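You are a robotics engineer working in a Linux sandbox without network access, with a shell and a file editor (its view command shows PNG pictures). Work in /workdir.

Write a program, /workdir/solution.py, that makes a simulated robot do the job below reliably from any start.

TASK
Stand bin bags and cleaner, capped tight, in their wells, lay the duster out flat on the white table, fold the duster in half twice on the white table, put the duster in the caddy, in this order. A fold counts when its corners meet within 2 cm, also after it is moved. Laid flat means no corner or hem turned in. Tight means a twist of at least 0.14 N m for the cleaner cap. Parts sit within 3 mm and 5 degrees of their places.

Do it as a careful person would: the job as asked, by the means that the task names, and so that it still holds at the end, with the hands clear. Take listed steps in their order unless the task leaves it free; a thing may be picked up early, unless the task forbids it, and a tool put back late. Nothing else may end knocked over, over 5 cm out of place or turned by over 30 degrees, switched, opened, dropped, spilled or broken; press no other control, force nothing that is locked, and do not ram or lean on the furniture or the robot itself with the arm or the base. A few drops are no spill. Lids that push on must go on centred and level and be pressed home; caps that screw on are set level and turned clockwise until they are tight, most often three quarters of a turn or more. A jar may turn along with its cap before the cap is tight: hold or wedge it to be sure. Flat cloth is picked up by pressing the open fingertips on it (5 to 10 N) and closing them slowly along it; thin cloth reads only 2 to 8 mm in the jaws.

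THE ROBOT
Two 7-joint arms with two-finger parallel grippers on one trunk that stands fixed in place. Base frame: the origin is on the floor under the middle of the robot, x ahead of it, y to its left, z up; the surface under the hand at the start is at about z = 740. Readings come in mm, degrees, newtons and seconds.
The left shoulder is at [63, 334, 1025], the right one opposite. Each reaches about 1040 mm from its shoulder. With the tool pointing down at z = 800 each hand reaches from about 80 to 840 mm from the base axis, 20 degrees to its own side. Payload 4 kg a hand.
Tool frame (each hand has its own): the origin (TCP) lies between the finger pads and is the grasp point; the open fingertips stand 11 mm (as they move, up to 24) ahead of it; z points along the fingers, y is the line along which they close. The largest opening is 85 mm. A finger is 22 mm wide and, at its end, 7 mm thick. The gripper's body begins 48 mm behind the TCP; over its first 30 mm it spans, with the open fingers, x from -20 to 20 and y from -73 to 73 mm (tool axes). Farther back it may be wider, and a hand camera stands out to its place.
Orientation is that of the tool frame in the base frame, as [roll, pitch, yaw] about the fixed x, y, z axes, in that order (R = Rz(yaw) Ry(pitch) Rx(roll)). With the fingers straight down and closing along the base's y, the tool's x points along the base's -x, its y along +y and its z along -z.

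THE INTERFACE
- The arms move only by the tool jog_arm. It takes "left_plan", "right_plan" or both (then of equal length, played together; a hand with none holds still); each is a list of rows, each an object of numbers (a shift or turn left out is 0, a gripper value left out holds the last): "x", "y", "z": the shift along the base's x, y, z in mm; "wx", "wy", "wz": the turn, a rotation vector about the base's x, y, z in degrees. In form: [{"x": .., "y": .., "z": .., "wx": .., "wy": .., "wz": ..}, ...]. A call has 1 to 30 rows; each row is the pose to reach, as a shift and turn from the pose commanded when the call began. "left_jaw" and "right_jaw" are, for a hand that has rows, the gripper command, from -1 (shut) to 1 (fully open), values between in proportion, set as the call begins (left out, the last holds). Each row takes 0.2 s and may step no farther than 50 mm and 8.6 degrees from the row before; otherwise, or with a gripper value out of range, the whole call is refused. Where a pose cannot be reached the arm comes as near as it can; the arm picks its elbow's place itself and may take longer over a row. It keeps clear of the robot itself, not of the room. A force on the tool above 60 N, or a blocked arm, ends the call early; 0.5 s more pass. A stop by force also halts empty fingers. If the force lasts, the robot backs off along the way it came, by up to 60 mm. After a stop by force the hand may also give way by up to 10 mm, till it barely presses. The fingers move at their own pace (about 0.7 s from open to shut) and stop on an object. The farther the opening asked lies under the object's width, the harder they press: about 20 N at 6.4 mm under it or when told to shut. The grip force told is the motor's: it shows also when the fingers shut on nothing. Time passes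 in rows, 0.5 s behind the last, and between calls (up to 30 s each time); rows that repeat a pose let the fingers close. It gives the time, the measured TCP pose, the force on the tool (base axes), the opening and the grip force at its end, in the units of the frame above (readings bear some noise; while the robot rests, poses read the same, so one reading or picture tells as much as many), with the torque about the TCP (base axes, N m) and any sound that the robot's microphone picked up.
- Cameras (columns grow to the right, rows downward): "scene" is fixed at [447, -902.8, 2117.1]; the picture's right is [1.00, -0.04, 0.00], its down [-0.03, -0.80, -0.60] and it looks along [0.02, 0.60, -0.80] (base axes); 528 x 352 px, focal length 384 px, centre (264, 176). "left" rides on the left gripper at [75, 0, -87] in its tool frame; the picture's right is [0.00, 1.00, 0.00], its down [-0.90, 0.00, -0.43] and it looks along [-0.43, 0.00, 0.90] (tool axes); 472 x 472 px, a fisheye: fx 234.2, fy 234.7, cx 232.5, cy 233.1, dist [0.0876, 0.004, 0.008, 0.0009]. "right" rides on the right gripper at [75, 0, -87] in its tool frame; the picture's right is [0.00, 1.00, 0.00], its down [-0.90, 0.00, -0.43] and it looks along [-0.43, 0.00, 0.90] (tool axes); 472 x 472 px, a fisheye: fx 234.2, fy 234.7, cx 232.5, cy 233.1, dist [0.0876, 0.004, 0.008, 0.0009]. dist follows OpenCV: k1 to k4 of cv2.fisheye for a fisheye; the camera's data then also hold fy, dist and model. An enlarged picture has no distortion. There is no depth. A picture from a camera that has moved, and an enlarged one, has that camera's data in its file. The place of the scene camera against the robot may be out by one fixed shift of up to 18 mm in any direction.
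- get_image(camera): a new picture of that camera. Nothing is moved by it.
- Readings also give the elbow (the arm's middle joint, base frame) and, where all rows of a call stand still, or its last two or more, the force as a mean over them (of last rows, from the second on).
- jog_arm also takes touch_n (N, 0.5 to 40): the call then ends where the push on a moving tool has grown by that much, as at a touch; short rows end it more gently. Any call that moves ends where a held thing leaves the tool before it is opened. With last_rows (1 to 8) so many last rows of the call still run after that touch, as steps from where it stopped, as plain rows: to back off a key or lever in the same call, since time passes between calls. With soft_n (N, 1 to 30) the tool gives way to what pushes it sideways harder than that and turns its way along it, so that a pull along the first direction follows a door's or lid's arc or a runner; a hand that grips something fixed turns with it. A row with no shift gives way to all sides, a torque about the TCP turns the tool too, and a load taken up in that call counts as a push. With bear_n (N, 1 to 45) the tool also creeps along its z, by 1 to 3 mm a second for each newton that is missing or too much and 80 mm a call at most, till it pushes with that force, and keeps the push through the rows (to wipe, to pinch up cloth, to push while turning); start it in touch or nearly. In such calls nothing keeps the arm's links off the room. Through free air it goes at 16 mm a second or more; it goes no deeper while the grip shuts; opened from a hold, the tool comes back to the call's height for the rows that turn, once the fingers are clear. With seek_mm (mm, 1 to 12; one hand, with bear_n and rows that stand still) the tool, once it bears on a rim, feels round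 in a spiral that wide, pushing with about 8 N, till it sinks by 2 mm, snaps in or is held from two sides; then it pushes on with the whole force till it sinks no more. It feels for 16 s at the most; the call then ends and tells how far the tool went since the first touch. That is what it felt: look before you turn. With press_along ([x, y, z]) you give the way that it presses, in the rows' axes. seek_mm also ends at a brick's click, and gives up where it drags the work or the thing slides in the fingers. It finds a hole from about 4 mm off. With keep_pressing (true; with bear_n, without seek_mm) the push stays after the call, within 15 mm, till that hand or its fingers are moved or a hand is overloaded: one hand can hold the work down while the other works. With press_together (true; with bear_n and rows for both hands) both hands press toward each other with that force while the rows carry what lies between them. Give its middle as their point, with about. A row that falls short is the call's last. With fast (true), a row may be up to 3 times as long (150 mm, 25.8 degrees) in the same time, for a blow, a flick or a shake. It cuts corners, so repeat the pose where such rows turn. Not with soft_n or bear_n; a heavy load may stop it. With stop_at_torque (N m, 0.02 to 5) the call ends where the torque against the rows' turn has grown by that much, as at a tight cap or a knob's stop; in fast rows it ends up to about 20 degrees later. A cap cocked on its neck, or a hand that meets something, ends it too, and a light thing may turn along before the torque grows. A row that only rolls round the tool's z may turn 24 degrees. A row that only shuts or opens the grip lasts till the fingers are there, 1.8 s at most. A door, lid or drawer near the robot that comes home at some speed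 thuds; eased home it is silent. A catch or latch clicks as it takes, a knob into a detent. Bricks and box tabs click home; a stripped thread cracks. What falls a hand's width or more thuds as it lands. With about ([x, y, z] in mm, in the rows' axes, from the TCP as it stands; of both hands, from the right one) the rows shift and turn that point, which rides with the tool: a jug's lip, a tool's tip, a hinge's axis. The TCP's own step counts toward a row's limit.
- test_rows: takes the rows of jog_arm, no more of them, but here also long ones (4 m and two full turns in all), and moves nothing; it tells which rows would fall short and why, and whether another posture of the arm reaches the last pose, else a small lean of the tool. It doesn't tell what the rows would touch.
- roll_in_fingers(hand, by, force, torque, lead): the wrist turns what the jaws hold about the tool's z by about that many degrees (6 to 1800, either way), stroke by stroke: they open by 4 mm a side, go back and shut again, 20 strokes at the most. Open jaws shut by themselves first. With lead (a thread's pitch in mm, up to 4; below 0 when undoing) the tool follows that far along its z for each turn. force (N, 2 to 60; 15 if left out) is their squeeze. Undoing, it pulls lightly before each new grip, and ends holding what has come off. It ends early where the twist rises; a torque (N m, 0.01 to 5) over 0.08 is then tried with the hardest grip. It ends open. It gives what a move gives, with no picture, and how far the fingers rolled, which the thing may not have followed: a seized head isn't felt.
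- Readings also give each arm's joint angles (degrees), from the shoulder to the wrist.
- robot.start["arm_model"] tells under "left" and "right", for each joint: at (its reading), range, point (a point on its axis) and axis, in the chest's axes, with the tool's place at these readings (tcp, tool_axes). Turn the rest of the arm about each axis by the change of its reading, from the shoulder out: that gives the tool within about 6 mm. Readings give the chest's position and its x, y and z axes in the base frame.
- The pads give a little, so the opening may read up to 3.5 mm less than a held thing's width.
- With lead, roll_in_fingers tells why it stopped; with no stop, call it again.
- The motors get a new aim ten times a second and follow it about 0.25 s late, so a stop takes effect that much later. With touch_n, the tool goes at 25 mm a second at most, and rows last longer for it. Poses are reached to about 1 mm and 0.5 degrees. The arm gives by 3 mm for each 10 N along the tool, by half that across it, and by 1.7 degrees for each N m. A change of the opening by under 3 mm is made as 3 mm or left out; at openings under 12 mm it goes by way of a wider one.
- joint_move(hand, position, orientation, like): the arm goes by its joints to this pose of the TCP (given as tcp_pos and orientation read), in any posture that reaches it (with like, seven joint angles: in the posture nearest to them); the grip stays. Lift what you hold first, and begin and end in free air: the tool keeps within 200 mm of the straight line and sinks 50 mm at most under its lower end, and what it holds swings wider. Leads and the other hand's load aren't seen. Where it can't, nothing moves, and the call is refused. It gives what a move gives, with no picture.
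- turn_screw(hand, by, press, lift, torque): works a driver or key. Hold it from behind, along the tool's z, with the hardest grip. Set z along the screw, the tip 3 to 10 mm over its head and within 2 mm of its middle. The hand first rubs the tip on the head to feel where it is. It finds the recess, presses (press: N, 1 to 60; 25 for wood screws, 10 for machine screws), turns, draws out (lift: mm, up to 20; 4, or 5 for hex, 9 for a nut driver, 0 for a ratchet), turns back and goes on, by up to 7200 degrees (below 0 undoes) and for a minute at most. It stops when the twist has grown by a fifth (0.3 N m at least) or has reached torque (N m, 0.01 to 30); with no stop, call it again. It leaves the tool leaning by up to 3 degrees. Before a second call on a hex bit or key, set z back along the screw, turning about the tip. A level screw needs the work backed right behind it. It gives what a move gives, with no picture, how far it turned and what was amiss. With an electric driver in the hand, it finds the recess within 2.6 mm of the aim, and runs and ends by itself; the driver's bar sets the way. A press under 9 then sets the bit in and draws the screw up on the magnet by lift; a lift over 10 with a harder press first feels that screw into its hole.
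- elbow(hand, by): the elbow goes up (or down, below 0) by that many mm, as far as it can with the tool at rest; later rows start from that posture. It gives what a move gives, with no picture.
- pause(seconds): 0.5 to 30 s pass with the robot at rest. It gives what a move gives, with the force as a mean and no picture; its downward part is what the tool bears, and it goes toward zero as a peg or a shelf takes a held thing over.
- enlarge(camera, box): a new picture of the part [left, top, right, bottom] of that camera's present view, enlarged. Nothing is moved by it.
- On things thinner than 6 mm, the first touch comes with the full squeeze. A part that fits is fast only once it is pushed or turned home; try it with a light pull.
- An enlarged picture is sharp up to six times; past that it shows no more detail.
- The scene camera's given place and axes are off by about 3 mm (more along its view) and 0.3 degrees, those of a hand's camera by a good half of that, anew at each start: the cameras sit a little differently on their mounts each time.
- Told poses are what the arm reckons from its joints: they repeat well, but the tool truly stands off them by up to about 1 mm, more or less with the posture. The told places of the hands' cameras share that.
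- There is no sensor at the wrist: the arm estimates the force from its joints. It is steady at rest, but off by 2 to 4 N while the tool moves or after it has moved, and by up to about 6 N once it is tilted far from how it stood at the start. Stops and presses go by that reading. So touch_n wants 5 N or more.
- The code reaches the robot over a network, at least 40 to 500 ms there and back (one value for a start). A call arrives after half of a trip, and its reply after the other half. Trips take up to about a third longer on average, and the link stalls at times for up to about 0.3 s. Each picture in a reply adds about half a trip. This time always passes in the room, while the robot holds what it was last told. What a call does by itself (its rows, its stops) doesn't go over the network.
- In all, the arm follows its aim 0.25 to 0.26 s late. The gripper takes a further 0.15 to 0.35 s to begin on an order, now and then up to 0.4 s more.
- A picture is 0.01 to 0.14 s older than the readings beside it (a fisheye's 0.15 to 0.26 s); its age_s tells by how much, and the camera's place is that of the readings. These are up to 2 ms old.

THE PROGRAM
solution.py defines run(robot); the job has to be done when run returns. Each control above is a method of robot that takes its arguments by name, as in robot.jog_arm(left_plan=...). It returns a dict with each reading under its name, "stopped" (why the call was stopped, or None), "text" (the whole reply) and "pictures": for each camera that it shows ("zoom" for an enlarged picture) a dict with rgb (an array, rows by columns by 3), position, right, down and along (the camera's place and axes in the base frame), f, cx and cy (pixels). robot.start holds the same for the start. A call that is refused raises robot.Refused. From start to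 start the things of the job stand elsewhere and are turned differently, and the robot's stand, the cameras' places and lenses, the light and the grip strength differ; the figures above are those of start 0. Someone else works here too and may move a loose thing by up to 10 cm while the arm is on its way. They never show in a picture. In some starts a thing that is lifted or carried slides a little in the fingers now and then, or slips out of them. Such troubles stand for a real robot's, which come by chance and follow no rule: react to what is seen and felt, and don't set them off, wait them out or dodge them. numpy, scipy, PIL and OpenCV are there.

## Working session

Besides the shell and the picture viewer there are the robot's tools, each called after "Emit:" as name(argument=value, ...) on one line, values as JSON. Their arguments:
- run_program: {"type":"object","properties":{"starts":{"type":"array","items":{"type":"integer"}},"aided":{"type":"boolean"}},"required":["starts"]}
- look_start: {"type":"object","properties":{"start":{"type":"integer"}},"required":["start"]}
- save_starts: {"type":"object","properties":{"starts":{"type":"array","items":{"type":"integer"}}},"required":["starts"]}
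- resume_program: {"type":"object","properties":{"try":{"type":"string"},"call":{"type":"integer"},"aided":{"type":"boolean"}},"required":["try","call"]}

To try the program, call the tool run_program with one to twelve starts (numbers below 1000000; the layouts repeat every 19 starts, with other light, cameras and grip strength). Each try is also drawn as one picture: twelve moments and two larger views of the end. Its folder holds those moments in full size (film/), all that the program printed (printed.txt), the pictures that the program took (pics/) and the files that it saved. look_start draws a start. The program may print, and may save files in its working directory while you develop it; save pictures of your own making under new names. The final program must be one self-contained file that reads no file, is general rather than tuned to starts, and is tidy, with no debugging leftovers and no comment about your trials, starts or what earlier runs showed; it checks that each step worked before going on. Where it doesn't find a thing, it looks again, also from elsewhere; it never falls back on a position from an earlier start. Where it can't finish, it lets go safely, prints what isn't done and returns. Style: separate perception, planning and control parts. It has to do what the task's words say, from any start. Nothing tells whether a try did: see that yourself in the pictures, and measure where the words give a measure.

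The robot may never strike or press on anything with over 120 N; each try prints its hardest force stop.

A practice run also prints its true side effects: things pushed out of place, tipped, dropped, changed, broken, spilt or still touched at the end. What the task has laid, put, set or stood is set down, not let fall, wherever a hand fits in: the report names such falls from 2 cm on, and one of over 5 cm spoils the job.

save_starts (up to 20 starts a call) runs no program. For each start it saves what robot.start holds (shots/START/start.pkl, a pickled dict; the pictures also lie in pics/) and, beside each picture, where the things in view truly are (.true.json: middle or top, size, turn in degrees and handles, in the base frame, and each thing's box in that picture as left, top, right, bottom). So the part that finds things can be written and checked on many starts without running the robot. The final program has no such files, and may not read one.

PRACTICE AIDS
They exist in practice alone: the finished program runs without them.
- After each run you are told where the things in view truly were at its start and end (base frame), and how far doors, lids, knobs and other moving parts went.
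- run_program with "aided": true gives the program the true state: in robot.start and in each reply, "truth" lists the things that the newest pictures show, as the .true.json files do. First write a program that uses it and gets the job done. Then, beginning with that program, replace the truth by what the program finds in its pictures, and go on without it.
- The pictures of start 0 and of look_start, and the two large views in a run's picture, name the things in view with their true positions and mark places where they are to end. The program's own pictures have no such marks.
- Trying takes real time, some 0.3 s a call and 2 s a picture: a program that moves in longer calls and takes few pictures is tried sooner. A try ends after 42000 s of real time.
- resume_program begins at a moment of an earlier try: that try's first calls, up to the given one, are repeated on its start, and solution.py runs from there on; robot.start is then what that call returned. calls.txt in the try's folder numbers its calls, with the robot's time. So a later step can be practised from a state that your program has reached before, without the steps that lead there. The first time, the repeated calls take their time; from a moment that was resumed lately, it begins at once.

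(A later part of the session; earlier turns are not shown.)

```bash
cd /workdir && sed -n 1,420p solution.py
```

```text
"""Pack the cleaning caddy: bin bags, capped cleaner, and the duster laid out and folded twice.

Parts: geometry, perception (pictures to places), planning (places to poses),
control (poses to robot calls) and the job itself.  Lengths are mm, angles degrees.
"""
import math
from dataclasses import dataclass, field, replace
from functools import cached_property
from itertools import product

import cv2
import numpy as np
from scipy import ndimage, optimize, signal
from scipy.spatial.transform import Rotation

# ======================================================================
# Geometry
# ======================================================================

HANDS = ("left", "right")
TABLE_Z = 740.0
TABLE_SIZE = np.array([580.0, 1200.0])
FINGERS_DOWN = np.diag([-1.0, 1.0, -1.0])
PIXEL_SHIFT = -0.5


def vec(*values):
    return np.array(values, float)


def at_height(point, z):
    return vec(point[0], point[1], z)


def norm(v):
    return float(np.linalg.norm(v))


def unit(v):
    return np.asarray(v, float) / max(norm(v), 1e-9)


def heading(v):
    return math.degrees(math.atan2(v[1], v[0]))


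def direction(angle):
    return vec(math.cos(math.radians(angle)), math.sin(math.radians(angle)))


def wrap(angle, period=360.0):
    return (angle + period / 2) % period - period / 2


def cross2(a, b):
    return a[0] * b[1] - a[1] * b[0]


def left_of(v):
    return vec(-v[1], v[0])


def turn_matrix(rotvec):
    return Rotation.from_rotvec(rotvec, degrees=True).as_matrix()


def turn_between(start, end):
    return Rotation.from_matrix(end @ start.T).as_rotvec(degrees=True)


@dataclass
class Pose:
    """A tool pose: fingers down, turned by `yaw`, their tips then swung out by `lean` (x, y)."""
    point: np.ndarray
    yaw: float
    lean: np.ndarray = field(default_factory=lambda: np.zeros(2))

    @property
    def axes(self):
        swing = turn_matrix([self.lean[1], -self.lean[0], 0.0])
        return swing @ turn_matrix([0.0, 0.0, self.yaw]) @ FINGERS_DOWN

    def shifted(self, x=0.0, y=0.0, z=0.0):
        return replace(self, point=self.point + vec(x, y, z))

    def at(self, z):
        return replace(self, point=at_height(self.point, z))

    def backed(self, distance):
        return replace(self, point=self.point - self.axes[:, 2] * distance)

    def toward(self, other, share):
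        return Pose(self.point + (other.point - self.point) * share,
                    self.yaw + (other.yaw - self.yaw) * share,
                    self.lean + (other.lean - self.lean) * share)

    @staticmethod
    def from_axes(point, axes, yaw_near):
        along = axes[:, 2]
        lean = unit(along[:2]) * math.degrees(math.acos(np.clip(-along[2], -1, 1)))
        level = turn_matrix([-lean[1], lean[0], 0.0]) @ axes
        return Pose(point, yaw_near + wrap(heading(level[:, 1]) - 90 - yaw_near), lean)


class Camera:
    """Projection of one picture, pinhole or fisheye."""

    def __init__(self, data):
        self.rgb = data.get("rgb")
        self.position = np.asarray(data["position"], float)
        self.axes = np.array([data["right"], data["down"], data["along"]], float)
        self.focal = vec(data["f"], data.get("fy", data["f"]))
        self.centre = vec(data["cx"], data["cy"])
        self.dist = np.asarray(data["dist"], float) if data.get("model") == "fisheye" else None

    def _fisheye_radius(self, angle):
        return angle * (1 + sum(k * angle ** (2 * i + 2) for i, k in enumerate(self.dist)))

    def project(self, points):
        local = (np.asarray(points, float) - self.position) @ self.axes.T
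        if self.dist is None:
            scale = 1 / np.maximum(local[..., 2], 1e-6)
        else:
            radius = np.hypot(local[..., 0], local[..., 1]) + 1e-9
            scale = self._fisheye_radius(np.arctan2(radius, local[..., 2])) / radius
        return self.centre + self.focal * local[..., :2] * scale[..., None] + PIXEL_SHIFT

    def slide(self, point, z):
        """The place at height z that lies on the same line of sight as `point`."""
        ray = np.asarray(point, float) - self.position
        return self.position + ray * ((z - self.position[2]) / ray[..., 2:3])


# ======================================================================
# Perception
# ======================================================================

class TopView:
    """Pictures from one viewpoint, redrawn as seen from straight above on the level z.

    Rows run along x and columns along y; later pictures cover earlier ones.
    """

    def __init__(self, cameras, centre, half, z, step):
        self.camera, self.z, self.step = cameras[0], z, step
        half = np.broadcast_to(np.asarray(half, float), 2)
        self.origin = np.asarray(centre, float)[:2] - half
        rows, columns = np.mgrid[:int(2 * half[0] / step), :int(2 * half[1] / step)]
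        self.places = np.dstack([self.origin[0] + rows * step, self.origin[1] + columns * step,
                                 np.full(rows.shape, z)])
        self.rgb = np.ones(rows.shape + (3,), np.float32)
        self.seen = np.zeros(rows.shape, bool)
        for camera in cameras:
            pixels = camera.project(self.places).astype(np.float32)
            last = vec(*camera.rgb.shape[1::-1]) - 1
            margin = np.minimum(pixels, last - pixels).min(-1)
            share = np.where(self.seen, np.clip((margin - 2) / 12, 0, 1), margin > 0)[..., None]
            drawn = cv2.remap(camera.rgb.astype(np.float32), pixels[..., 0], pixels[..., 1], cv2.INTER_CUBIC,
                              borderMode=cv2.BORDER_REPLICATE)
            self.rgb += (share * (drawn.clip(1, 255) - self.rgb)).astype(np.float32)
            self.seen |= margin > 0

    def place(self, cell):
        return self.origin + np.asarray(cell, float) * self.step

    def cell(self, place):
        return (np.asarray(place, float)[..., :2] - self.origin) / self.step

    def sample(self, image, places):
        cells = np.moveaxis(self.cell(places), -1, 0)
        return ndimage.map_coordinates(np.asarray(image, np.float32), cells, order=1, mode="nearest")

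    def disc(self, diameter):
        size = int(diameter / self.step) | 1
        return cv2.getStructuringElement(cv2.MORPH_ELLIPSE, (size, size))

    def morph(self, image, operation, diameter):
        if image.dtype == bool:
            return cv2.morphologyEx(image.astype(np.uint8), operation, self.disc(diameter)) > 0
        return cv2.morphologyEx(image, operation, self.disc(diameter))

    def blur(self, image, sigma):
        return cv2.GaussianBlur(np.asarray(image, np.float32), (0, 0), sigma / self.step)

    def outline_of(self, mask):
        contours, _ = cv2.findContours(mask.astype(np.uint8), cv2.RETR_EXTERNAL, cv2.CHAIN_APPROX_NONE)
        return self.place(max(contours, key=len)[:, 0, ::-1]) if contours else np.zeros((0, 2))


def largest_patch(mask):
    labels, count = ndimage.label(mask)
    if not count:
        return mask
    return ndimage.binary_fill_holes(labels == 1 + np.argmax(np.bincount(labels.ravel())[1:]))


def colour_gains(rgb):
    """The factors that take out the colour cast which the brightest grey parts of a picture show."""
    pixels = rgb.reshape(-1, 3)[::7].astype(float)
    grey = pixels[pixels.min(1) > 0.7 * pixels.max(1)]
    white = grey[grey.sum(1) >= np.percentile(grey.sum(1), 70)].mean(0)
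    return (white.mean() / white).astype(np.float32)


def ramp(values, low, high):
    return np.clip((values - low) / (high - low), 0, 1)


def colour_shares(rgb):
    """How much each pixel is of the caddy's blue, of the cleaner's teal, and black."""
    red, green, blue = np.moveaxis(rgb.astype(np.float32), -1, 0)
    blueness = ramp(np.minimum(blue - red, 2.5 * (blue - green)) / (blue + 10), 0.12, 0.24)
    teal = ramp((green - red) / (green + 10), 0.05, 0.2) * ramp((green - blue) / (green + 10), 0.0, 0.05)
    teal *= ramp((blue - red) / (green + 10), -0.02, 0.04)
    black = ramp(green / np.percentile(green, 85), 0.6, 0.4) * (1 - blueness) * (1 - teal)
    return {"blue": blueness, "teal": teal, "black": black}


# ----------------------------------------------------------------------
# Table and caddy
# ----------------------------------------------------------------------

@dataclass
class Table:
    """The white table's top, from its near right corner `low` to its far left corner `high`."""
    low: np.ndarray
    high: np.ndarray

    def holds(self, places, margin=0.0):
        places = np.asarray(places)[..., :2]
        return ((places > self.low + margin) & (places < self.high - margin)).all(-1)

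    @property
    def with_neighbour(self):
        """The top together with the nearest strip of the table to its right, onto which a thing can roll."""
        return Table(self.low - vec(0, 90), self.high)


def find_table(camera):
    """The table, from a picture of its near and left edges; None if they do not show."""
    view = TopView([camera], (370, 400), (230, 400), TABLE_Z, 2.0)
    light = np.log(view.blur(view.rgb.mean(-1), 1.5) + 10)
    grey = view.blur(view.rgb[..., 2], 2) > 0.7 * view.blur(view.rgb[..., 1], 2) - 3
    usable = view.morph(view.seen & grey, cv2.MORPH_ERODE, 16)
    usable[:6] = usable[-6:] = usable[:, :6] = usable[:, -6:] = False

    def edges(light, usable, sign):
        light = ndimage.uniform_filter1d(light, 7, axis=1)
        rise = np.roll(light, -1, axis=0) - np.roll(light, 1, axis=0)
        step = rise - (np.roll(rise, 4, axis=0) + np.roll(rise, -4, axis=0)) / 2
        sharp = np.tanh(np.minimum(np.abs(rise), np.abs(step)) / 0.04) * usable * np.where(rise * sign > 0, 1, 0.55)
        share = sharp.sum(1) / np.maximum(usable.sum(1), 0.6 * usable.shape[1])
        rising = np.where(share > 0.62, (np.abs(rise) * usable).sum(1), 0)
        return np.flatnonzero((rising > 0) & (rising == ndimage.maximum_filter1d(rising, 21)))

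    middle = slice(0, int(view.cell(vec(0, 480))[1]))
    near = edges(light[:, middle], usable[:, middle], 1)
    if not len(near):
        return None
    top = slice(near[-1] + 5, near[-1] + 130)
    left = edges(light[top].T, usable[top].T, -1)
    left = left[left > middle.stop]
    if not len(left):
        return None
    corner = view.place((near[-1], left[0]))
    return Table(corner - vec(0, TABLE_SIZE[1]), corner + vec(TABLE_SIZE[0], 0))


def find_left_edge(camera, near):
    """The y of the table's left edge, from a close view of it from straight above."""
    view = TopView([camera], near, (70, 10), TABLE_Z, 0.5)
    rise = np.abs(np.gradient(np.log(view.blur(view.rgb.mean(-1), 1) + 10), axis=1))
    return view.place((0, np.median(rise, axis=0).argmax()))[1]


CADDY_SIZE = vec(220, 300)
TRAY_SIDE = 214.0
CADDY_RIM_Z = TABLE_Z + 30
WELL_RIM_Z = TABLE_Z + 45
CADDY_FLOOR_Z = TABLE_Z + 4


@dataclass
class Caddy:
    """The caddy's middle, the way from its wells to its tray, and how large it showed against its true size."""
    middle: np.ndarray
    to_tray: np.ndarray
    scale: float

    def place(self, across, along):
        return self.middle + vec(self.to_tray[1], -self.to_tray[0]) * across + self.to_tray * along

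    def _offsets(self, places, origin):
        offset = np.asarray(places)[..., :2] - origin
        return np.abs(np.stack([offset @ left_of(self.to_tray), offset @ self.to_tray], -1))

    def gap(self, places):
        """How far the places lie outside the caddy's walls."""
        return np.linalg.norm(np.maximum(self._offsets(places, self.middle) - CADDY_SIZE / 2, 0), axis=-1)

    def room(self, places):
        """How far the places lie from the walls, outside the caddy or in its tray."""
        return np.maximum(self.gap(places), TRAY_SIDE / 2 - self._offsets(places, self.tray).max(-1))

    @property
    def tray(self):
        return self.place(0, 40)


def blue_patch(cameras, table):
    """The outline of the largest blue patch over the table, at the height of the caddy's rim."""
    view = TopView(cameras, (table.low + table.high) / 2, TABLE_SIZE / 2, CADDY_RIM_Z, 1.5)
    mask = view.morph((colour_shares(view.rgb)["blue"] > 0.5) & view.seen, cv2.MORPH_OPEN, 4)
    outline = view.outline_of(largest_patch(view.morph(mask, cv2.MORPH_CLOSE, 12)))
    return outline if len(outline) > 200 else None


def fit_caddy(outline):
    """The caddy, if the outline is that of its whole rim; the wells are taken to be to the right."""
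    middle, sides, angle = cv2.minAreaRect(outline.astype(np.float32))
    size = np.sort(sides) + 1.25
    scale = size.sum() / CADDY_SIZE.sum()
    if abs(scale - 1) > 0.055 or np.abs(size / scale - CADDY_SIZE).max() > 4:
        return None
    lengthwise = direction(angle + (90 if sides[1] > sides[0] else 0))
    return Caddy(vec(*middle), lengthwise * np.sign(lengthwise[1]), float(scale))


# ----------------------------------------------------------------------
# Round things
# ----------------------------------------------------------------------

@dataclass(frozen=True)
class Round:
    """A round thing.

    `rims` are the radii of the circles on its top, whose edge has the colour `top`, if any.
    Its side has the colour `side` at the `marked` heights and not at the `plain` ones.
    """
    name: str
    radius: float
    height: float
    rims: tuple
    top: str
    side: str = ""
    marked: tuple = ()
    plain: tuple = ()


ROLL = Round("bin bag roll", 18.0, 120.0, (17.8,), "black", "black", (8, 30, 53, 97, 113), (66, 84))
BOTTLE = Round("cleaner bottle", 25.0, 140.0, (3.5, 11.5, 12.5), "", "teal", (51, 96.5), (20, 36, 112))
CAP = Round("cleaner cap", 17.0, 21.0, (17.0,), "teal", "teal", (4, 17))
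CAPPED = replace(BOTTLE, name="capped cleaner", height=147.0, rims=CAP.rims, top=CAP.top)
SMALL_WELL = Round("small well", 23.0, 45.0, (20.8, 22.6), "blue")
LARGE_WELL = Round("large well", 30.0, 45.0, (25.8, 28.0, 29.9), "blue")
WELL_PLACES = {SMALL_WELL: (-56, -112), LARGE_WELL: (52, -112)}


class SideView:
    """One picture's colours, for asking where on the table a round thing shows."""

    def __init__(self, camera, table):
        self.camera, self.table = camera, table.with_neighbour
        self.shares = colour_shares(camera.rgb)

    def _sample(self, colour, points, against_table):
        pixels = self.camera.project(points)
        share = ndimage.map_coordinates(self.shares[colour], np.moveaxis(pixels[..., ::-1], -1, 0), order=1)
        if colour == "black" and against_table:
            share *= self.table.holds(self.camera.slide(points, TABLE_Z), 3)
        return share

    def match(self, thing, feet, axis):
        """From 0 to 1, how like the thing the picture is where it would run from `feet` along `axis`.

        In the caddy its side mirrors the blue, so its top alone counts too, though for less.
        """
        front = self.camera.position - feet
        front -= np.outer(front @ axis, axis)
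        front /= np.linalg.norm(front, axis=1, keepdims=True) + 1e-9
        side = np.cross(axis, front)

        def share(height, offsets, against_table=True):
            return np.mean([self._sample(thing.side, feet + axis * height + front * ahead + side * aside,
                                         against_table) for ahead, aside in offsets], axis=0)

        def facing(height):
            return share(height, [direction(angle) * thing.radius for angle in (-50, -17, 17, 50)],
                         against_table=height * axis[2] < 20)

        beside = [(0, -thing.radius - 7), (0, thing.radius + 7)]
        marks = [facing(height) - 0.7 * share(height, beside) for height in thing.marked]
        plain = np.mean([facing(height) for height in thing.plain or (-6, thing.height + 6)], axis=0)
        top_alone = 0
        if thing.top and axis[2]:
            top = share(thing.height, product((-10, 0, 10), repeat=2))
            behind = share(thing.height, [(-thing.radius - 7, 0)])
            top_alone = top - behind - share(thing.height, beside)
            if thing is CAP:
                marks, plain = marks + [top], behind + share(0, [(thing.radius + 7, 0)])
        return np.maximum((np.min(marks, axis=0) + np.mean(marks, axis=0)) / 2 - 0.6 * plain, 0.45 * top_alone)


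def level_axes(angles):
    return [np.append(direction(angle), 0) for angle in angles]


def likely_places(views, thing, low, high, axes=((0, 0, 1),), step=3.0):
    """(match, middle, axis) of the places between two corners that look most like the thing."""
    grid = np.mgrid[low[0]:high[0]:step, low[1]:high[1]:step].reshape(2, -1).T
    found = []
    for axis in np.asarray(axes, float):
        height = thing.height / 2 if axis[2] else thing.radius
        middles = np.column_stack([grid, np.full(len(grid), TABLE_Z + height)])
        matches = np.array([view.match(thing, middles - axis * thing.height / 2, axis) for view in views])
        match = (np.sort(matches, axis=0)[-2:].mean(0)).clip(0)
        for _ in range(3):
            best = match.argmax()
            found.append((float(match[best]), middles[best], axis))
            match[np.linalg.norm(grid - grid[best], axis=1) < 30] = 0
```

```bash
cd /workdir && ls runs | tail -8 && ls runs/*097* | head -30 && ls dev
```

```text
099_start1404
099_start1405
099_start1406
099_start1407
099_start1408
099_start1409
099_start1410
099_start205
runs/097_start200:
calls.txt
film
film.png
pics
printed.txt
solution.py

runs/097_start201:
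calls.txt
film
film.png
pics
printed.txt
solution.py

runs/097_start202:
calls.txt
film
film.png
pics
printed.txt
solution.py

runs/097_start203:
calls.txt
film
film.png
pics
printed.txt
__pycache__
batch.sh
batch2.py
build.sh
calib.py
common.py
devrig.py
dropsum.sh
ed.py
evo.py
exp1.py
exp2.py
exp3.py
exp4.py
exp5.py
exp6.py
flips.py
flips2.py
head.py
job.py
last.sh
lastn.sh
lib.py
mont.py
pinches.py
stub.sh
trays.py
viz.py
```

```bash
cd /workdir && cat src/h_things.py src/j_job.py
```

```text
# ----------------------------------------------------------------------
# Looking round
# ----------------------------------------------------------------------

CLEAR_Z = 960.0
CADDY_VIEW = 305.0
REST = {"left": Pose(vec(400, 540, 1050), 200.0), "right": Pose(vec(430, -400, 1050), 180.0)}


class Scene:
    """What has been seen on the table, and the looks that find it."""

    def __init__(self, rig):
        self.rig = rig
        self.table = None
        self.caddy = None
        self.standing = {}
        self.lying = {}
        self.load = None

    def without(self, *things):
        return {thing: top for thing, top in self.standing.items() if thing not in things}

    def go(self, pose, opening=None):
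        """Take the right hand to the pose over whatever stands in the way, and check its load."""
        rig = self.rig
        if self.load:
            rig.move({"right": low_way(rig.pose("right"), pose, self.load, self.standing, self.caddy)}, step=30, hold=1)
            self.check_load()
        else:
            rig.travel("right", pose, CLEAR_Z, opening=opening, hold=1)

    def check_load(self):
        load, opening = self.load, self.rig.opening("right")
        if opening < load.width - 6:
            self.load = None
            self.rig.stay(["right"], 2, opening=opening + 10)
            raise Trouble(f"the {load.thing.name} is not between the fingers")
        if abs(opening - load.width) > 1.8 or self.rig.force("right")[2] > 12:
            self.load = replace(load, hang=load.hang + 16, width=opening)
            raise Trouble(f"the {load.thing.name} has slid in the fingers")

    def look_from(self, target, distance, yaw=180.0):
        if self.load:
            distance = max(distance, WELL_RIM_Z + 20 + self.load.hang - CAMERA_ON_TOOL[2] - target[2])
        self.go(viewing_pose("right", target, distance, yaw), opening=FULLY_OPEN)

    def locate_table(self):
        for place in ((430, 300), (370, 420), (470, 500), (330, 340)):
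            self.rig.move({"left": Pose(vec(*place, 1050), 180.0)}, hold=1)
            self.table = find_table(self.rig.picture("left"))
            if self.table:
                self.rig.move({"left": REST["left"]})
                return
        raise Trouble("the white table's edges were not found")

    def measure_left_edge(self, x):
        near = vec(x, self.table.high[1], TABLE_Z)
        self.rig.move({"left": viewing_pose("left", near, 350)}, hold=1)
        shift = vec(0, find_left_edge(self.rig.close_up("left", near, (75, 25)), near) - near[1])
        self.table = Table(self.table.low + shift, self.table.high + shift)

    def locate_caddy(self):
        """Find the caddy from above its middle, where its rim is its outline."""
        spots = [self.table.low + spot for spot in vec((290, 300), (290, 550), (400, 200), (150, 350))]
        middle = self.caddy.middle if self.caddy else spots.pop(0)
        for _ in range(8):
            target = at_height(middle, CADDY_RIM_Z)
            self.look_from(target, CADDY_VIEW)
            outline = blue_patch([self.rig.picture("right"), self.rig.close_up("right", target, (135, 175))],
                                 self.table)
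            if outline is None:
                if not spots:
                    break
                middle = spots.pop(0)
                continue
            caddy, middle = fit_caddy(outline), (outline.min(0) + outline.max(0)) / 2
            if caddy and norm(caddy.middle - target[:2]) < 70:
                self.caddy = caddy
                return
        raise Trouble("the caddy was not found")

    def top_of(self, thing, near, yaw=180.0, reach=25.0):
        """The middle of the thing's top, seen from straight above; None if it is not near there."""
        for look in range(4):
            self.look_from(near, 175, yaw)
            camera = self.rig.close_up("right", near, reach + thing.radius)
            top, clearness = find_rims(camera, thing, near, reach)
            if clearness > 0.5 and norm(top - near) < 5:
                return top
            if clearness > 0.35 and norm(top - near) >= 5:
                near, reach = top, 12.0
            elif look == 0 or clearness > 0.35:
                yaw += 40 if yaw < 200 else -40
            else:
                break
        return None

    def locate_well(self, well):
        """The well's rim, seen with the hand over the tray."""
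        for _ in range(3):
            near = at_height(self.caddy.place(*WELL_PLACES[well]), WELL_RIM_Z)
            top = self.top_of(well, near, heading(self.caddy.to_tray), reach=14.0)
            if top is not None:
                return top
            self.locate_caddy()
        raise Trouble(f"the {well.name} was not found")

    def calibrate_camera(self):
        """Measure how far the right camera's view is off, by the caddy's size and one well seen from two sides."""
        self.rig.correct_camera("right", CADDY_VIEW, self.caddy.scale)
        first = self.locate_well(SMALL_WELL)
        first_axes = self.rig.axes("right")
        second = self.top_of(SMALL_WELL, first, self.rig.pose("right").yaw + 170, reach=16.0)
        if second is not None:
            error = np.linalg.solve((first_axes - self.rig.axes("right"))[:2, :2], (first - second)[:2])
            if norm(error) < 9:
                self.rig.camera_error["right"] += np.append(error, 0)

    def side_views(self, depth, places):
        """Slanting views to both sides from each place along the table, `depth` in from its near edge."""
        views = []
        for along in places:
            self.look_from(at_height(self.table.low + vec(depth, along), TABLE_Z), 320)
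            views += [SideView(self.rig.enlarged("right", box), self.table)
                      for box in ([25, 30, 255, 260], [215, 30, 445, 260])]
        return views

    def survey(self, things):
        """Find the things, standing or lying, looking from more places while one is missing."""
        self.standing = self.without(*things)
        self.lying = {}
        area = self.table.with_neighbour.low, self.table.low + vec(540, 880)
        views = []
        for depth, places in ((170, (80, 250, 420, 590)), (330, (650, 450, 250, 80)), (90, (160, 340, 520, 720))):
            views += self.side_views(depth, places)
            things = [thing for thing in things if not self._stands(thing, likely_places(views, thing, *area))
                      and not self._lies(thing, likely_places(views[-8:], thing, *area,
                                                              level_axes(range(0, 360, 15)), step=6.0))]
            if not things:
                return
        raise Lost(f"the {things[0].name} was not found on the table")

    def _stands(self, thing, places):
        for match, middle, _ in places[:3]:
            top = self.top_of(thing, at_height(middle, TABLE_Z + thing.height)) if match > 0.3 else None
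            if top is not None:
                self.standing[thing] = top
                return True
        return False

    def _lies(self, thing, places):
        return any(match > 0.25 and self.sees_lying(thing, middle) for match, middle, _ in places[:3])

    def sees_lying(self, thing, near):
        """Whether the thing, seen from straight above, lies on its side near there."""
        for _ in range(3):
            self.look_from(near, 260)
            views = [SideView(self.rig.close_up("right", near, 120), self.table)]
            _, middle, axis = likely_places(views, thing, near - 50, near + 50, level_axes(range(0, 360, 10)))[0]
            places = likely_places(views, thing, middle - 8, middle + 8,
                                   level_axes(heading(axis) + np.arange(-24, 25, 2)), step=1.0)
            places = [place for place in places if place[0] > max(places[0][0] - 0.04, 0.5)]
            if not places:
                return False
            middle, axis = (np.mean([place[part] for place in places], axis=0) for part in (1, 2))
            if norm(middle - near) < 20:
                self.lying[thing] = middle, unit(axis)
                return True
            near = middle
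        return False

    def locate(self, thing):
        """The thing's top as it stands now, searched for anew if it has moved; None if it lies on its side."""
        top = self.top_of(thing, self.standing[thing]) if thing in self.standing else None
        if top is not None:
            self.standing[thing] = top
        elif not (thing in self.lying and self.sees_lying(thing, self.lying[thing][0])):
            self.survey([thing])
        return self.standing.get(thing)


# ----------------------------------------------------------------------
# Bin bags and cleaner
# ----------------------------------------------------------------------

class Stowing:
    """Stands the bin bags and the cleaner, capped tight, in their wells."""

    LEAST_TWIST = 0.22

    def __init__(self, rig, scene):
        self.rig, self.scene = rig, scene

    def persist(self, step, *arguments, tries=8):
        """Do the step, and begin it anew with empty hands as long as it meets trouble."""
        for left in reversed(range(tries)):
            try:
                return step(*arguments)
            except Trouble as trouble:
                print(f"Trouble: {trouble}.")
                self.free_hands()
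                if not left or isinstance(trouble, Lost):
                    raise

    def free_hands(self):
        rig = self.rig
        rig.move({"right": rig.pose("right").at(CLEAR_Z)}, step=30)
        self.let_go_of_bottle()
        for _ in range(3):
            try:
                if self.scene.load:
                    self.set_on_table(rig.point("right")[:2])
            except Trouble as trouble:
                print(f"Trouble: {trouble}.")

    # Picking and placing

    def pick(self, thing):
        rig, scene, hold = self.rig, self.scene, HOLDS[thing]
        top = self.upright_top(thing)
        opening = hold.width + 26
        pose = clearest_grasp("right", top + vec(0, 0, hold.hang - thing.height), opening, scene.without(thing),
                              scene.caddy)
        scene.go(pose.at(top[2] + 35), opening)
        rig.aim("right", pose.at(top[2] + 35))
        if not rig.move({"right": pose}, touch_n=10):
            raise Trouble(f"the fingers met something on their way round the {thing.name}")
        if not self.closes_on(hold.width):
            raise Trouble(f"the fingers did not close on the {thing.name}")
        scene.load = replace(hold, width=rig.opening("right"))
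        del scene.standing[thing]

    def closes_on(self, width):
        """Shut the right hand; if it holds nothing that wide, open it again and say so."""
        self.rig.stay(["right"], 3, opening=0)
        if abs(self.rig.opening("right") - width + 1) < 4:
            return True
        self.rig.stay(["right"], 2, opening=width + 24)
        return False

    def lower(self, place, rim_z, floor_z):
        """Lower the load past `rim_z` till it stands on `floor_z`; tell whether it got over halfway."""
        rig, hang = self.rig, self.scene.load.hang
        above = Pose(at_height(place, rim_z + hang + 14), rig.pose("right").yaw)
        self.scene.go(above)
        rig.aim("right", above)
        for seek in (rim_z > floor_z, False):
            rig.move({"right": rig.pose("right").at(floor_z + hang + 1)}, touch_n=7, step=3)
            self.scene.check_load()
            rig.stay(["right"], 3, bear_n=6)
            if rig.point("right")[2] - hang < max((rim_z + floor_z) / 2, TABLE_Z + 12):
                return True
            if seek:
                rig.stay(["right"], 2, bear_n=10, seek_mm=6)
        return False

    def let_go(self, floor_z):
        rig, scene = self.rig, self.scene
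        hold, scene.load = scene.load, None
        scene.standing[hold.thing] = at_height(rig.point("right"), floor_z + hold.thing.height)
        rig.stay(["right"], 2, opening=hold.width + 22)
        rig.move({"right": rig.pose("right").at(CLEAR_Z)}, step=30)

    def set_on_table(self, wanted):
        scene = self.scene
        for _ in range(3):
            spot = free_spot(wanted, scene.table, scene.caddy, scene.standing)
            if self.lower(spot, TABLE_Z, TABLE_Z):
                break
            wanted = spot + vec(60, 40)
        self.let_go(TABLE_Z)

    def stand_in_well(self, thing, well):
        scene = self.scene
        self.pick(thing)
        rim = scene.locate_well(well)
        if not self.lower(rim, WELL_RIM_Z, CADDY_FLOOR_Z):
            raise Trouble(f"the {thing.name} did not go down into the {well.name}")
        self.let_go(CADDY_FLOOR_Z)
        self.check_well(thing, well)

    def check_well(self, thing, well):
        scene = self.scene
        top = scene.top_of(thing, scene.standing[thing], reach=12.0)
        scene.locate_caddy()
        if top is None or norm(top[:2] - scene.caddy.place(*WELL_PLACES[well])) > 10:
            raise Trouble(f"the {thing.name} is not seen upright in the {well.name}")

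    # Things that have slipped and fallen over

    def upright_top(self, thing):
        """The thing's top, once it stands the right way up."""
        scene = self.scene
        for _ in range(5):
            top = scene.locate(thing)
            if top is None:
                self.stand_up(thing)
            elif thing is CAP and shows_hollow(self.rig.close_up("right", top, 25), top):
                self.turn_cap_over(top)
            else:
                return top
            self.rig.unwind("right", REST["right"])
        raise Trouble(f"the {thing.name} could not be stood up")

    def stand_up(self, thing):
        rig, scene = self.rig, self.scene
        site = tipping_site(scene.table, scene.caddy, scene.standing)
        self.shift_fallen(thing, *scene.lying.pop(thing), site)
        if not scene.sees_lying(thing, at_height(site, TABLE_Z + thing.radius)):
            raise Trouble(f"the {thing.name} is not where it was laid")
        middle, axis = scene.lying.pop(thing)
        if thing in (BOTTLE, CAPPED):
            label = middle + axis * (np.mean(thing.marked) - thing.height / 2)
            self.straddle(at_height(label - axis * 52, TABLE_Z + 27), axis, 2 * thing.radius)
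            if self.closes_on(2 * thing.radius):
                rig.stay(["right"], 2, opening=2 * thing.radius + 24)
            else:
                middle, axis = 2 * label - middle, -axis
        grip_height = min(92.0, 0.76 * thing.height)
        self.tip(thing, middle + axis * (grip_height - thing.height / 2), axis, grip_height)
        scene.standing[thing] = at_height(middle + axis * (grip_height - thing.height / 2), TABLE_Z + thing.height)

    def turn_cap_over(self, top):
        del self.scene.standing[CAP]
        site = tipping_site(self.scene.table, self.scene.caddy, self.scene.standing)
        self.shift_fallen(CAP, top, vec(0, 1, 0), site)
        self.tip(CAP, at_height(site, top[2] - 5), vec(0, -1, 0), CAP.radius)
        self.tip(CAP, at_height(site, TABLE_Z + CAP.radius), vec(0, -1, 0), CAP.height - 5)
        self.scene.standing[CAP] = at_height(site, top[2])

    def straddle(self, point, axis, width, then_turn=0.0):
        """Bring the open fingers down on both sides of something that runs along `axis`."""
        scene, easy = self.scene, easy_yaw("right", point) - then_turn / 2
        yaw = yaw_closing_along("right", point, left_of(axis), then_turn)
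        poses = [Pose(point, yaw + flip) for flip in (0, 180, -180)
                 if abs(yaw + flip - easy) < 165 - abs(then_turn) / 2]
        pose = max(poses, key=lambda pose: min(clearance(pose, width + 24, scene.standing, scene.caddy), 10))
        scene.go(pose.shifted(z=60), width + 24)
        self.rig.move({"right": pose}, touch_n=12)

    def shift_fallen(self, thing, middle, axis, site):
        """Lay the thing along y on the site, where the hand can lean over it from either end."""
        rig, scene = self.rig, self.scene
        turn, width = wrap(90 - heading(axis), 180), 2 * thing.radius
        along, aside = fallen_grip(thing, middle, axis, scene.caddy)
        for rolled in (0, 16, -16):
            place = middle[:2] + axis[:2] * along + left_of(axis) * (aside + rolled)
            self.straddle(at_height(place, TABLE_Z + 27), axis, width, turn)
            if self.closes_on(width):
                break
        else:
            raise Trouble(f"the fingers did not close on the fallen {thing.name}")
        grip = rig.pose("right")
        hang = grip.point[2] - TABLE_Z + 4
        load = Hold(replace(thing, radius=thing.height / 2 + abs(along) + 10), hang, width)
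        goal = Pose(at_height(site + direction(heading(axis) + turn) * along, TABLE_Z + hang + 20), grip.yaw + turn)
        rig.move({"right": low_way(grip, goal, load, scene.standing, scene.caddy)}, step=30)
        self.put_down(TABLE_Z + 24, width)

    def tip(self, thing, point, axis, rest_height):
        """Turn the thing a quarter, so that the end toward `axis` comes up and `point` rests that high."""
        rig, width = self.rig, 2 * thing.radius
        yaw = yaw_closing_along("right", point, left_of(axis))
        before = Pose(point, yaw, -45 * axis[:2]).backed(12)
        after = Pose(at_height(point, TABLE_Z + rest_height + 25), yaw, 45 * axis[:2]).backed(12)
        self.scene.go(before.backed(55), width + 24)
        rig.move({"right": before}, touch_n=12)
        if not self.closes_on(width):
            raise Trouble(f"the fingers did not close on the fallen {thing.name}")
        rig.move({"right": [before.at(after.point[2]), after]}, step=25, hold=1)
        self.put_down(after.point[2] - 28, width)

    def put_down(self, lowest, width):
        rig = self.rig
        rig.move({"right": rig.pose("right").at(lowest)}, touch_n=6, step=3)
        rig.stay(["right"], 2, opening=width + 24)
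        clear = rig.pose("right").backed(55)
        rig.move({"right": [clear, clear.at(CLEAR_Z)]}, step=[15, 45])

    # The cap

    def cap_cleaner(self):
        """Stand the bottle where both hands reach it, hold it, set the cap on and turn it tight."""
        scene = self.scene
        if CAPPED not in scene.standing:
            wanted = vec(max(scene.table.low[0] + 90, 400), scene.caddy.middle[1] + 240)
            site = free_spot(wanted, scene.table, scene.caddy, scene.without(BOTTLE))
            if BOTTLE not in scene.standing or norm(scene.standing[BOTTLE][:2] - site) > 30:
                self.pick(BOTTLE)
                self.set_on_table(site)
            self.pick(CAP)
            self.hold_bottle(BOTTLE)
            self.set_cap_on()
        else:
            self.hold_bottle(CAPPED)
        self.tighten_cap()
        self.let_go_of_bottle()

    def hold_bottle(self, bottle):
        rig, scene = self.rig, self.scene

        def seen():
            top = scene.top_of(bottle, scene.standing[bottle], yaw=265.0)
            if top is None:
                self.let_go_of_bottle()
                scene.survey([bottle])
                raise Trouble("the bottle is not where it was set down")
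            scene.standing[bottle] = top
            return side_hold(top)

        hold = seen()
        rig.move({"left": [Pose(at_height(hold.point + vec(0, 260, 0), CLEAR_Z), hold.yaw, hold.lean * 0.7),
                           hold.backed(75).shifted(z=60), hold.backed(75)]}, opening=FULLY_OPEN)
        hold = seen()
        rig.aim("left", hold.backed(70))
        if not rig.move({"left": hold}, touch_n=10):
            raise Trouble("the left hand met something on its way round the bottle")
        rig.stay(["left"], 3, opening=0)
        if abs(rig.opening("left") - 2 * bottle.radius + 2) > 4:
            raise Trouble("the left hand did not close on the bottle")
        seen()

    def let_go_of_bottle(self):
        rig = self.rig
        pose = rig.pose("left")
        if norm(pose.lean) > 45:
            rig.stay(["left"], 2, opening=FULLY_OPEN)
            rig.move({"left": [pose.backed(75), pose.backed(75).shifted(y=60, z=120), REST["left"]]},
                     step=[20, 45, 45])

    def set_cap_on(self):
        rig, scene = self.rig, self.scene
        neck = scene.standing[BOTTLE]
        if not self.lower(neck, neck[2], neck[2] - 9):
            raise Trouble("the cap did not go down over the neck")
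        rig.stay(["right"], 2, opening=50)
        scene.load = None
        del scene.standing[BOTTLE]
        scene.standing[CAPPED] = at_height(neck, TABLE_Z + CAPPED.height)

    def tighten_cap(self):
        """Turn the cap stroke by stroke till, twice running, it bears a twist well over the one asked for."""
        rig = self.rig
        top = self.scene.standing[CAPPED]
        grip = Pose(top + vec(0, 0, 8), easy_yaw("right", top) + 80)
        firm = 0
        for _ in range(12):
            if norm((rig.point("right") - top)[:2]) > 5:
                self.scene.go(grip.shifted(z=35), 56)
            rig.move({"right": grip}, opening=50)
            rig.aim("right", grip)
            rig.stay(["right"], 2, opening=0)
            if abs(rig.opening("right") - 2 * CAP.radius) > 3:
                raise Trouble("the fingers did not close on the cap")
            rig.stay(["right"], 3, bear_n=8)
            start = rig.point("right")[2]
            rig.roll("right", -30 if firm else -160, bear_n=8, stop_at_torque=0.45)
            sunk = start - rig.point("right")[2]
            rig.roll("right", -8)
            borne = rig.twist("right") - rig.twist("left")
            rig.stay(["right"], 2, opening=50)
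            twist = (borne - rig.twist("right") + rig.twist("left")) / 2
            firm = firm + 1 if twist > self.LEAST_TWIST else 0
            grip = grip.shifted(z=-min(max(sunk, 0), 1.5))
            if firm == 2:
                rig.move({"right": rig.pose("right").at(CLEAR_Z)}, step=30)
                return
        raise Trouble("the cap did not get tight")


# ======================================================================
# The job
# ======================================================================

def look_round(rig, scene):
    for hand in HANDS:
        rig.unwind(hand, REST[hand])
    scene.locate_table()
    scene.locate_caddy()
    scene.calibrate_camera()
    scene.survey([ROLL, BOTTLE, CAP])


def look_back(stowing):
    stowing.check_well(ROLL, SMALL_WELL)
    stowing.check_well(CAPPED, LARGE_WELL)


def run(robot):
    rig = Rig(robot)
    scene = Scene(rig)
    stowing, folding = Stowing(rig, scene), Folding(rig, scene)
    steps = {
        "find the things": lambda: look_round(rig, scene),
        "stand the bin bags in their well": lambda: stowing.persist(stowing.stand_in_well, ROLL, SMALL_WELL),
        "cap the cleaner tight": lambda: stowing.persist(stowing.cap_cleaner),
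        "stand the cleaner in its well": lambda: stowing.persist(stowing.stand_in_well, CAPPED, LARGE_WELL),
        "lay the duster out, fold it twice and put it in the caddy": folding.fold_and_stow,
        "see that bin bags and cleaner still stand in their wells": lambda: look_back(stowing),
    }
    for done, (name, step) in enumerate(steps.items()):
        try:
            step()
        except Exception as trouble:
            print(f"Stopped, since {trouble}. Not done: {'; '.join(list(steps)[done:])}.")
            break
        print(f"Done: {name}.")
    try:
        folding.hands.let_go()
    except Trouble as trouble:
        print(f"The hands are not clear, since {trouble}.")
```

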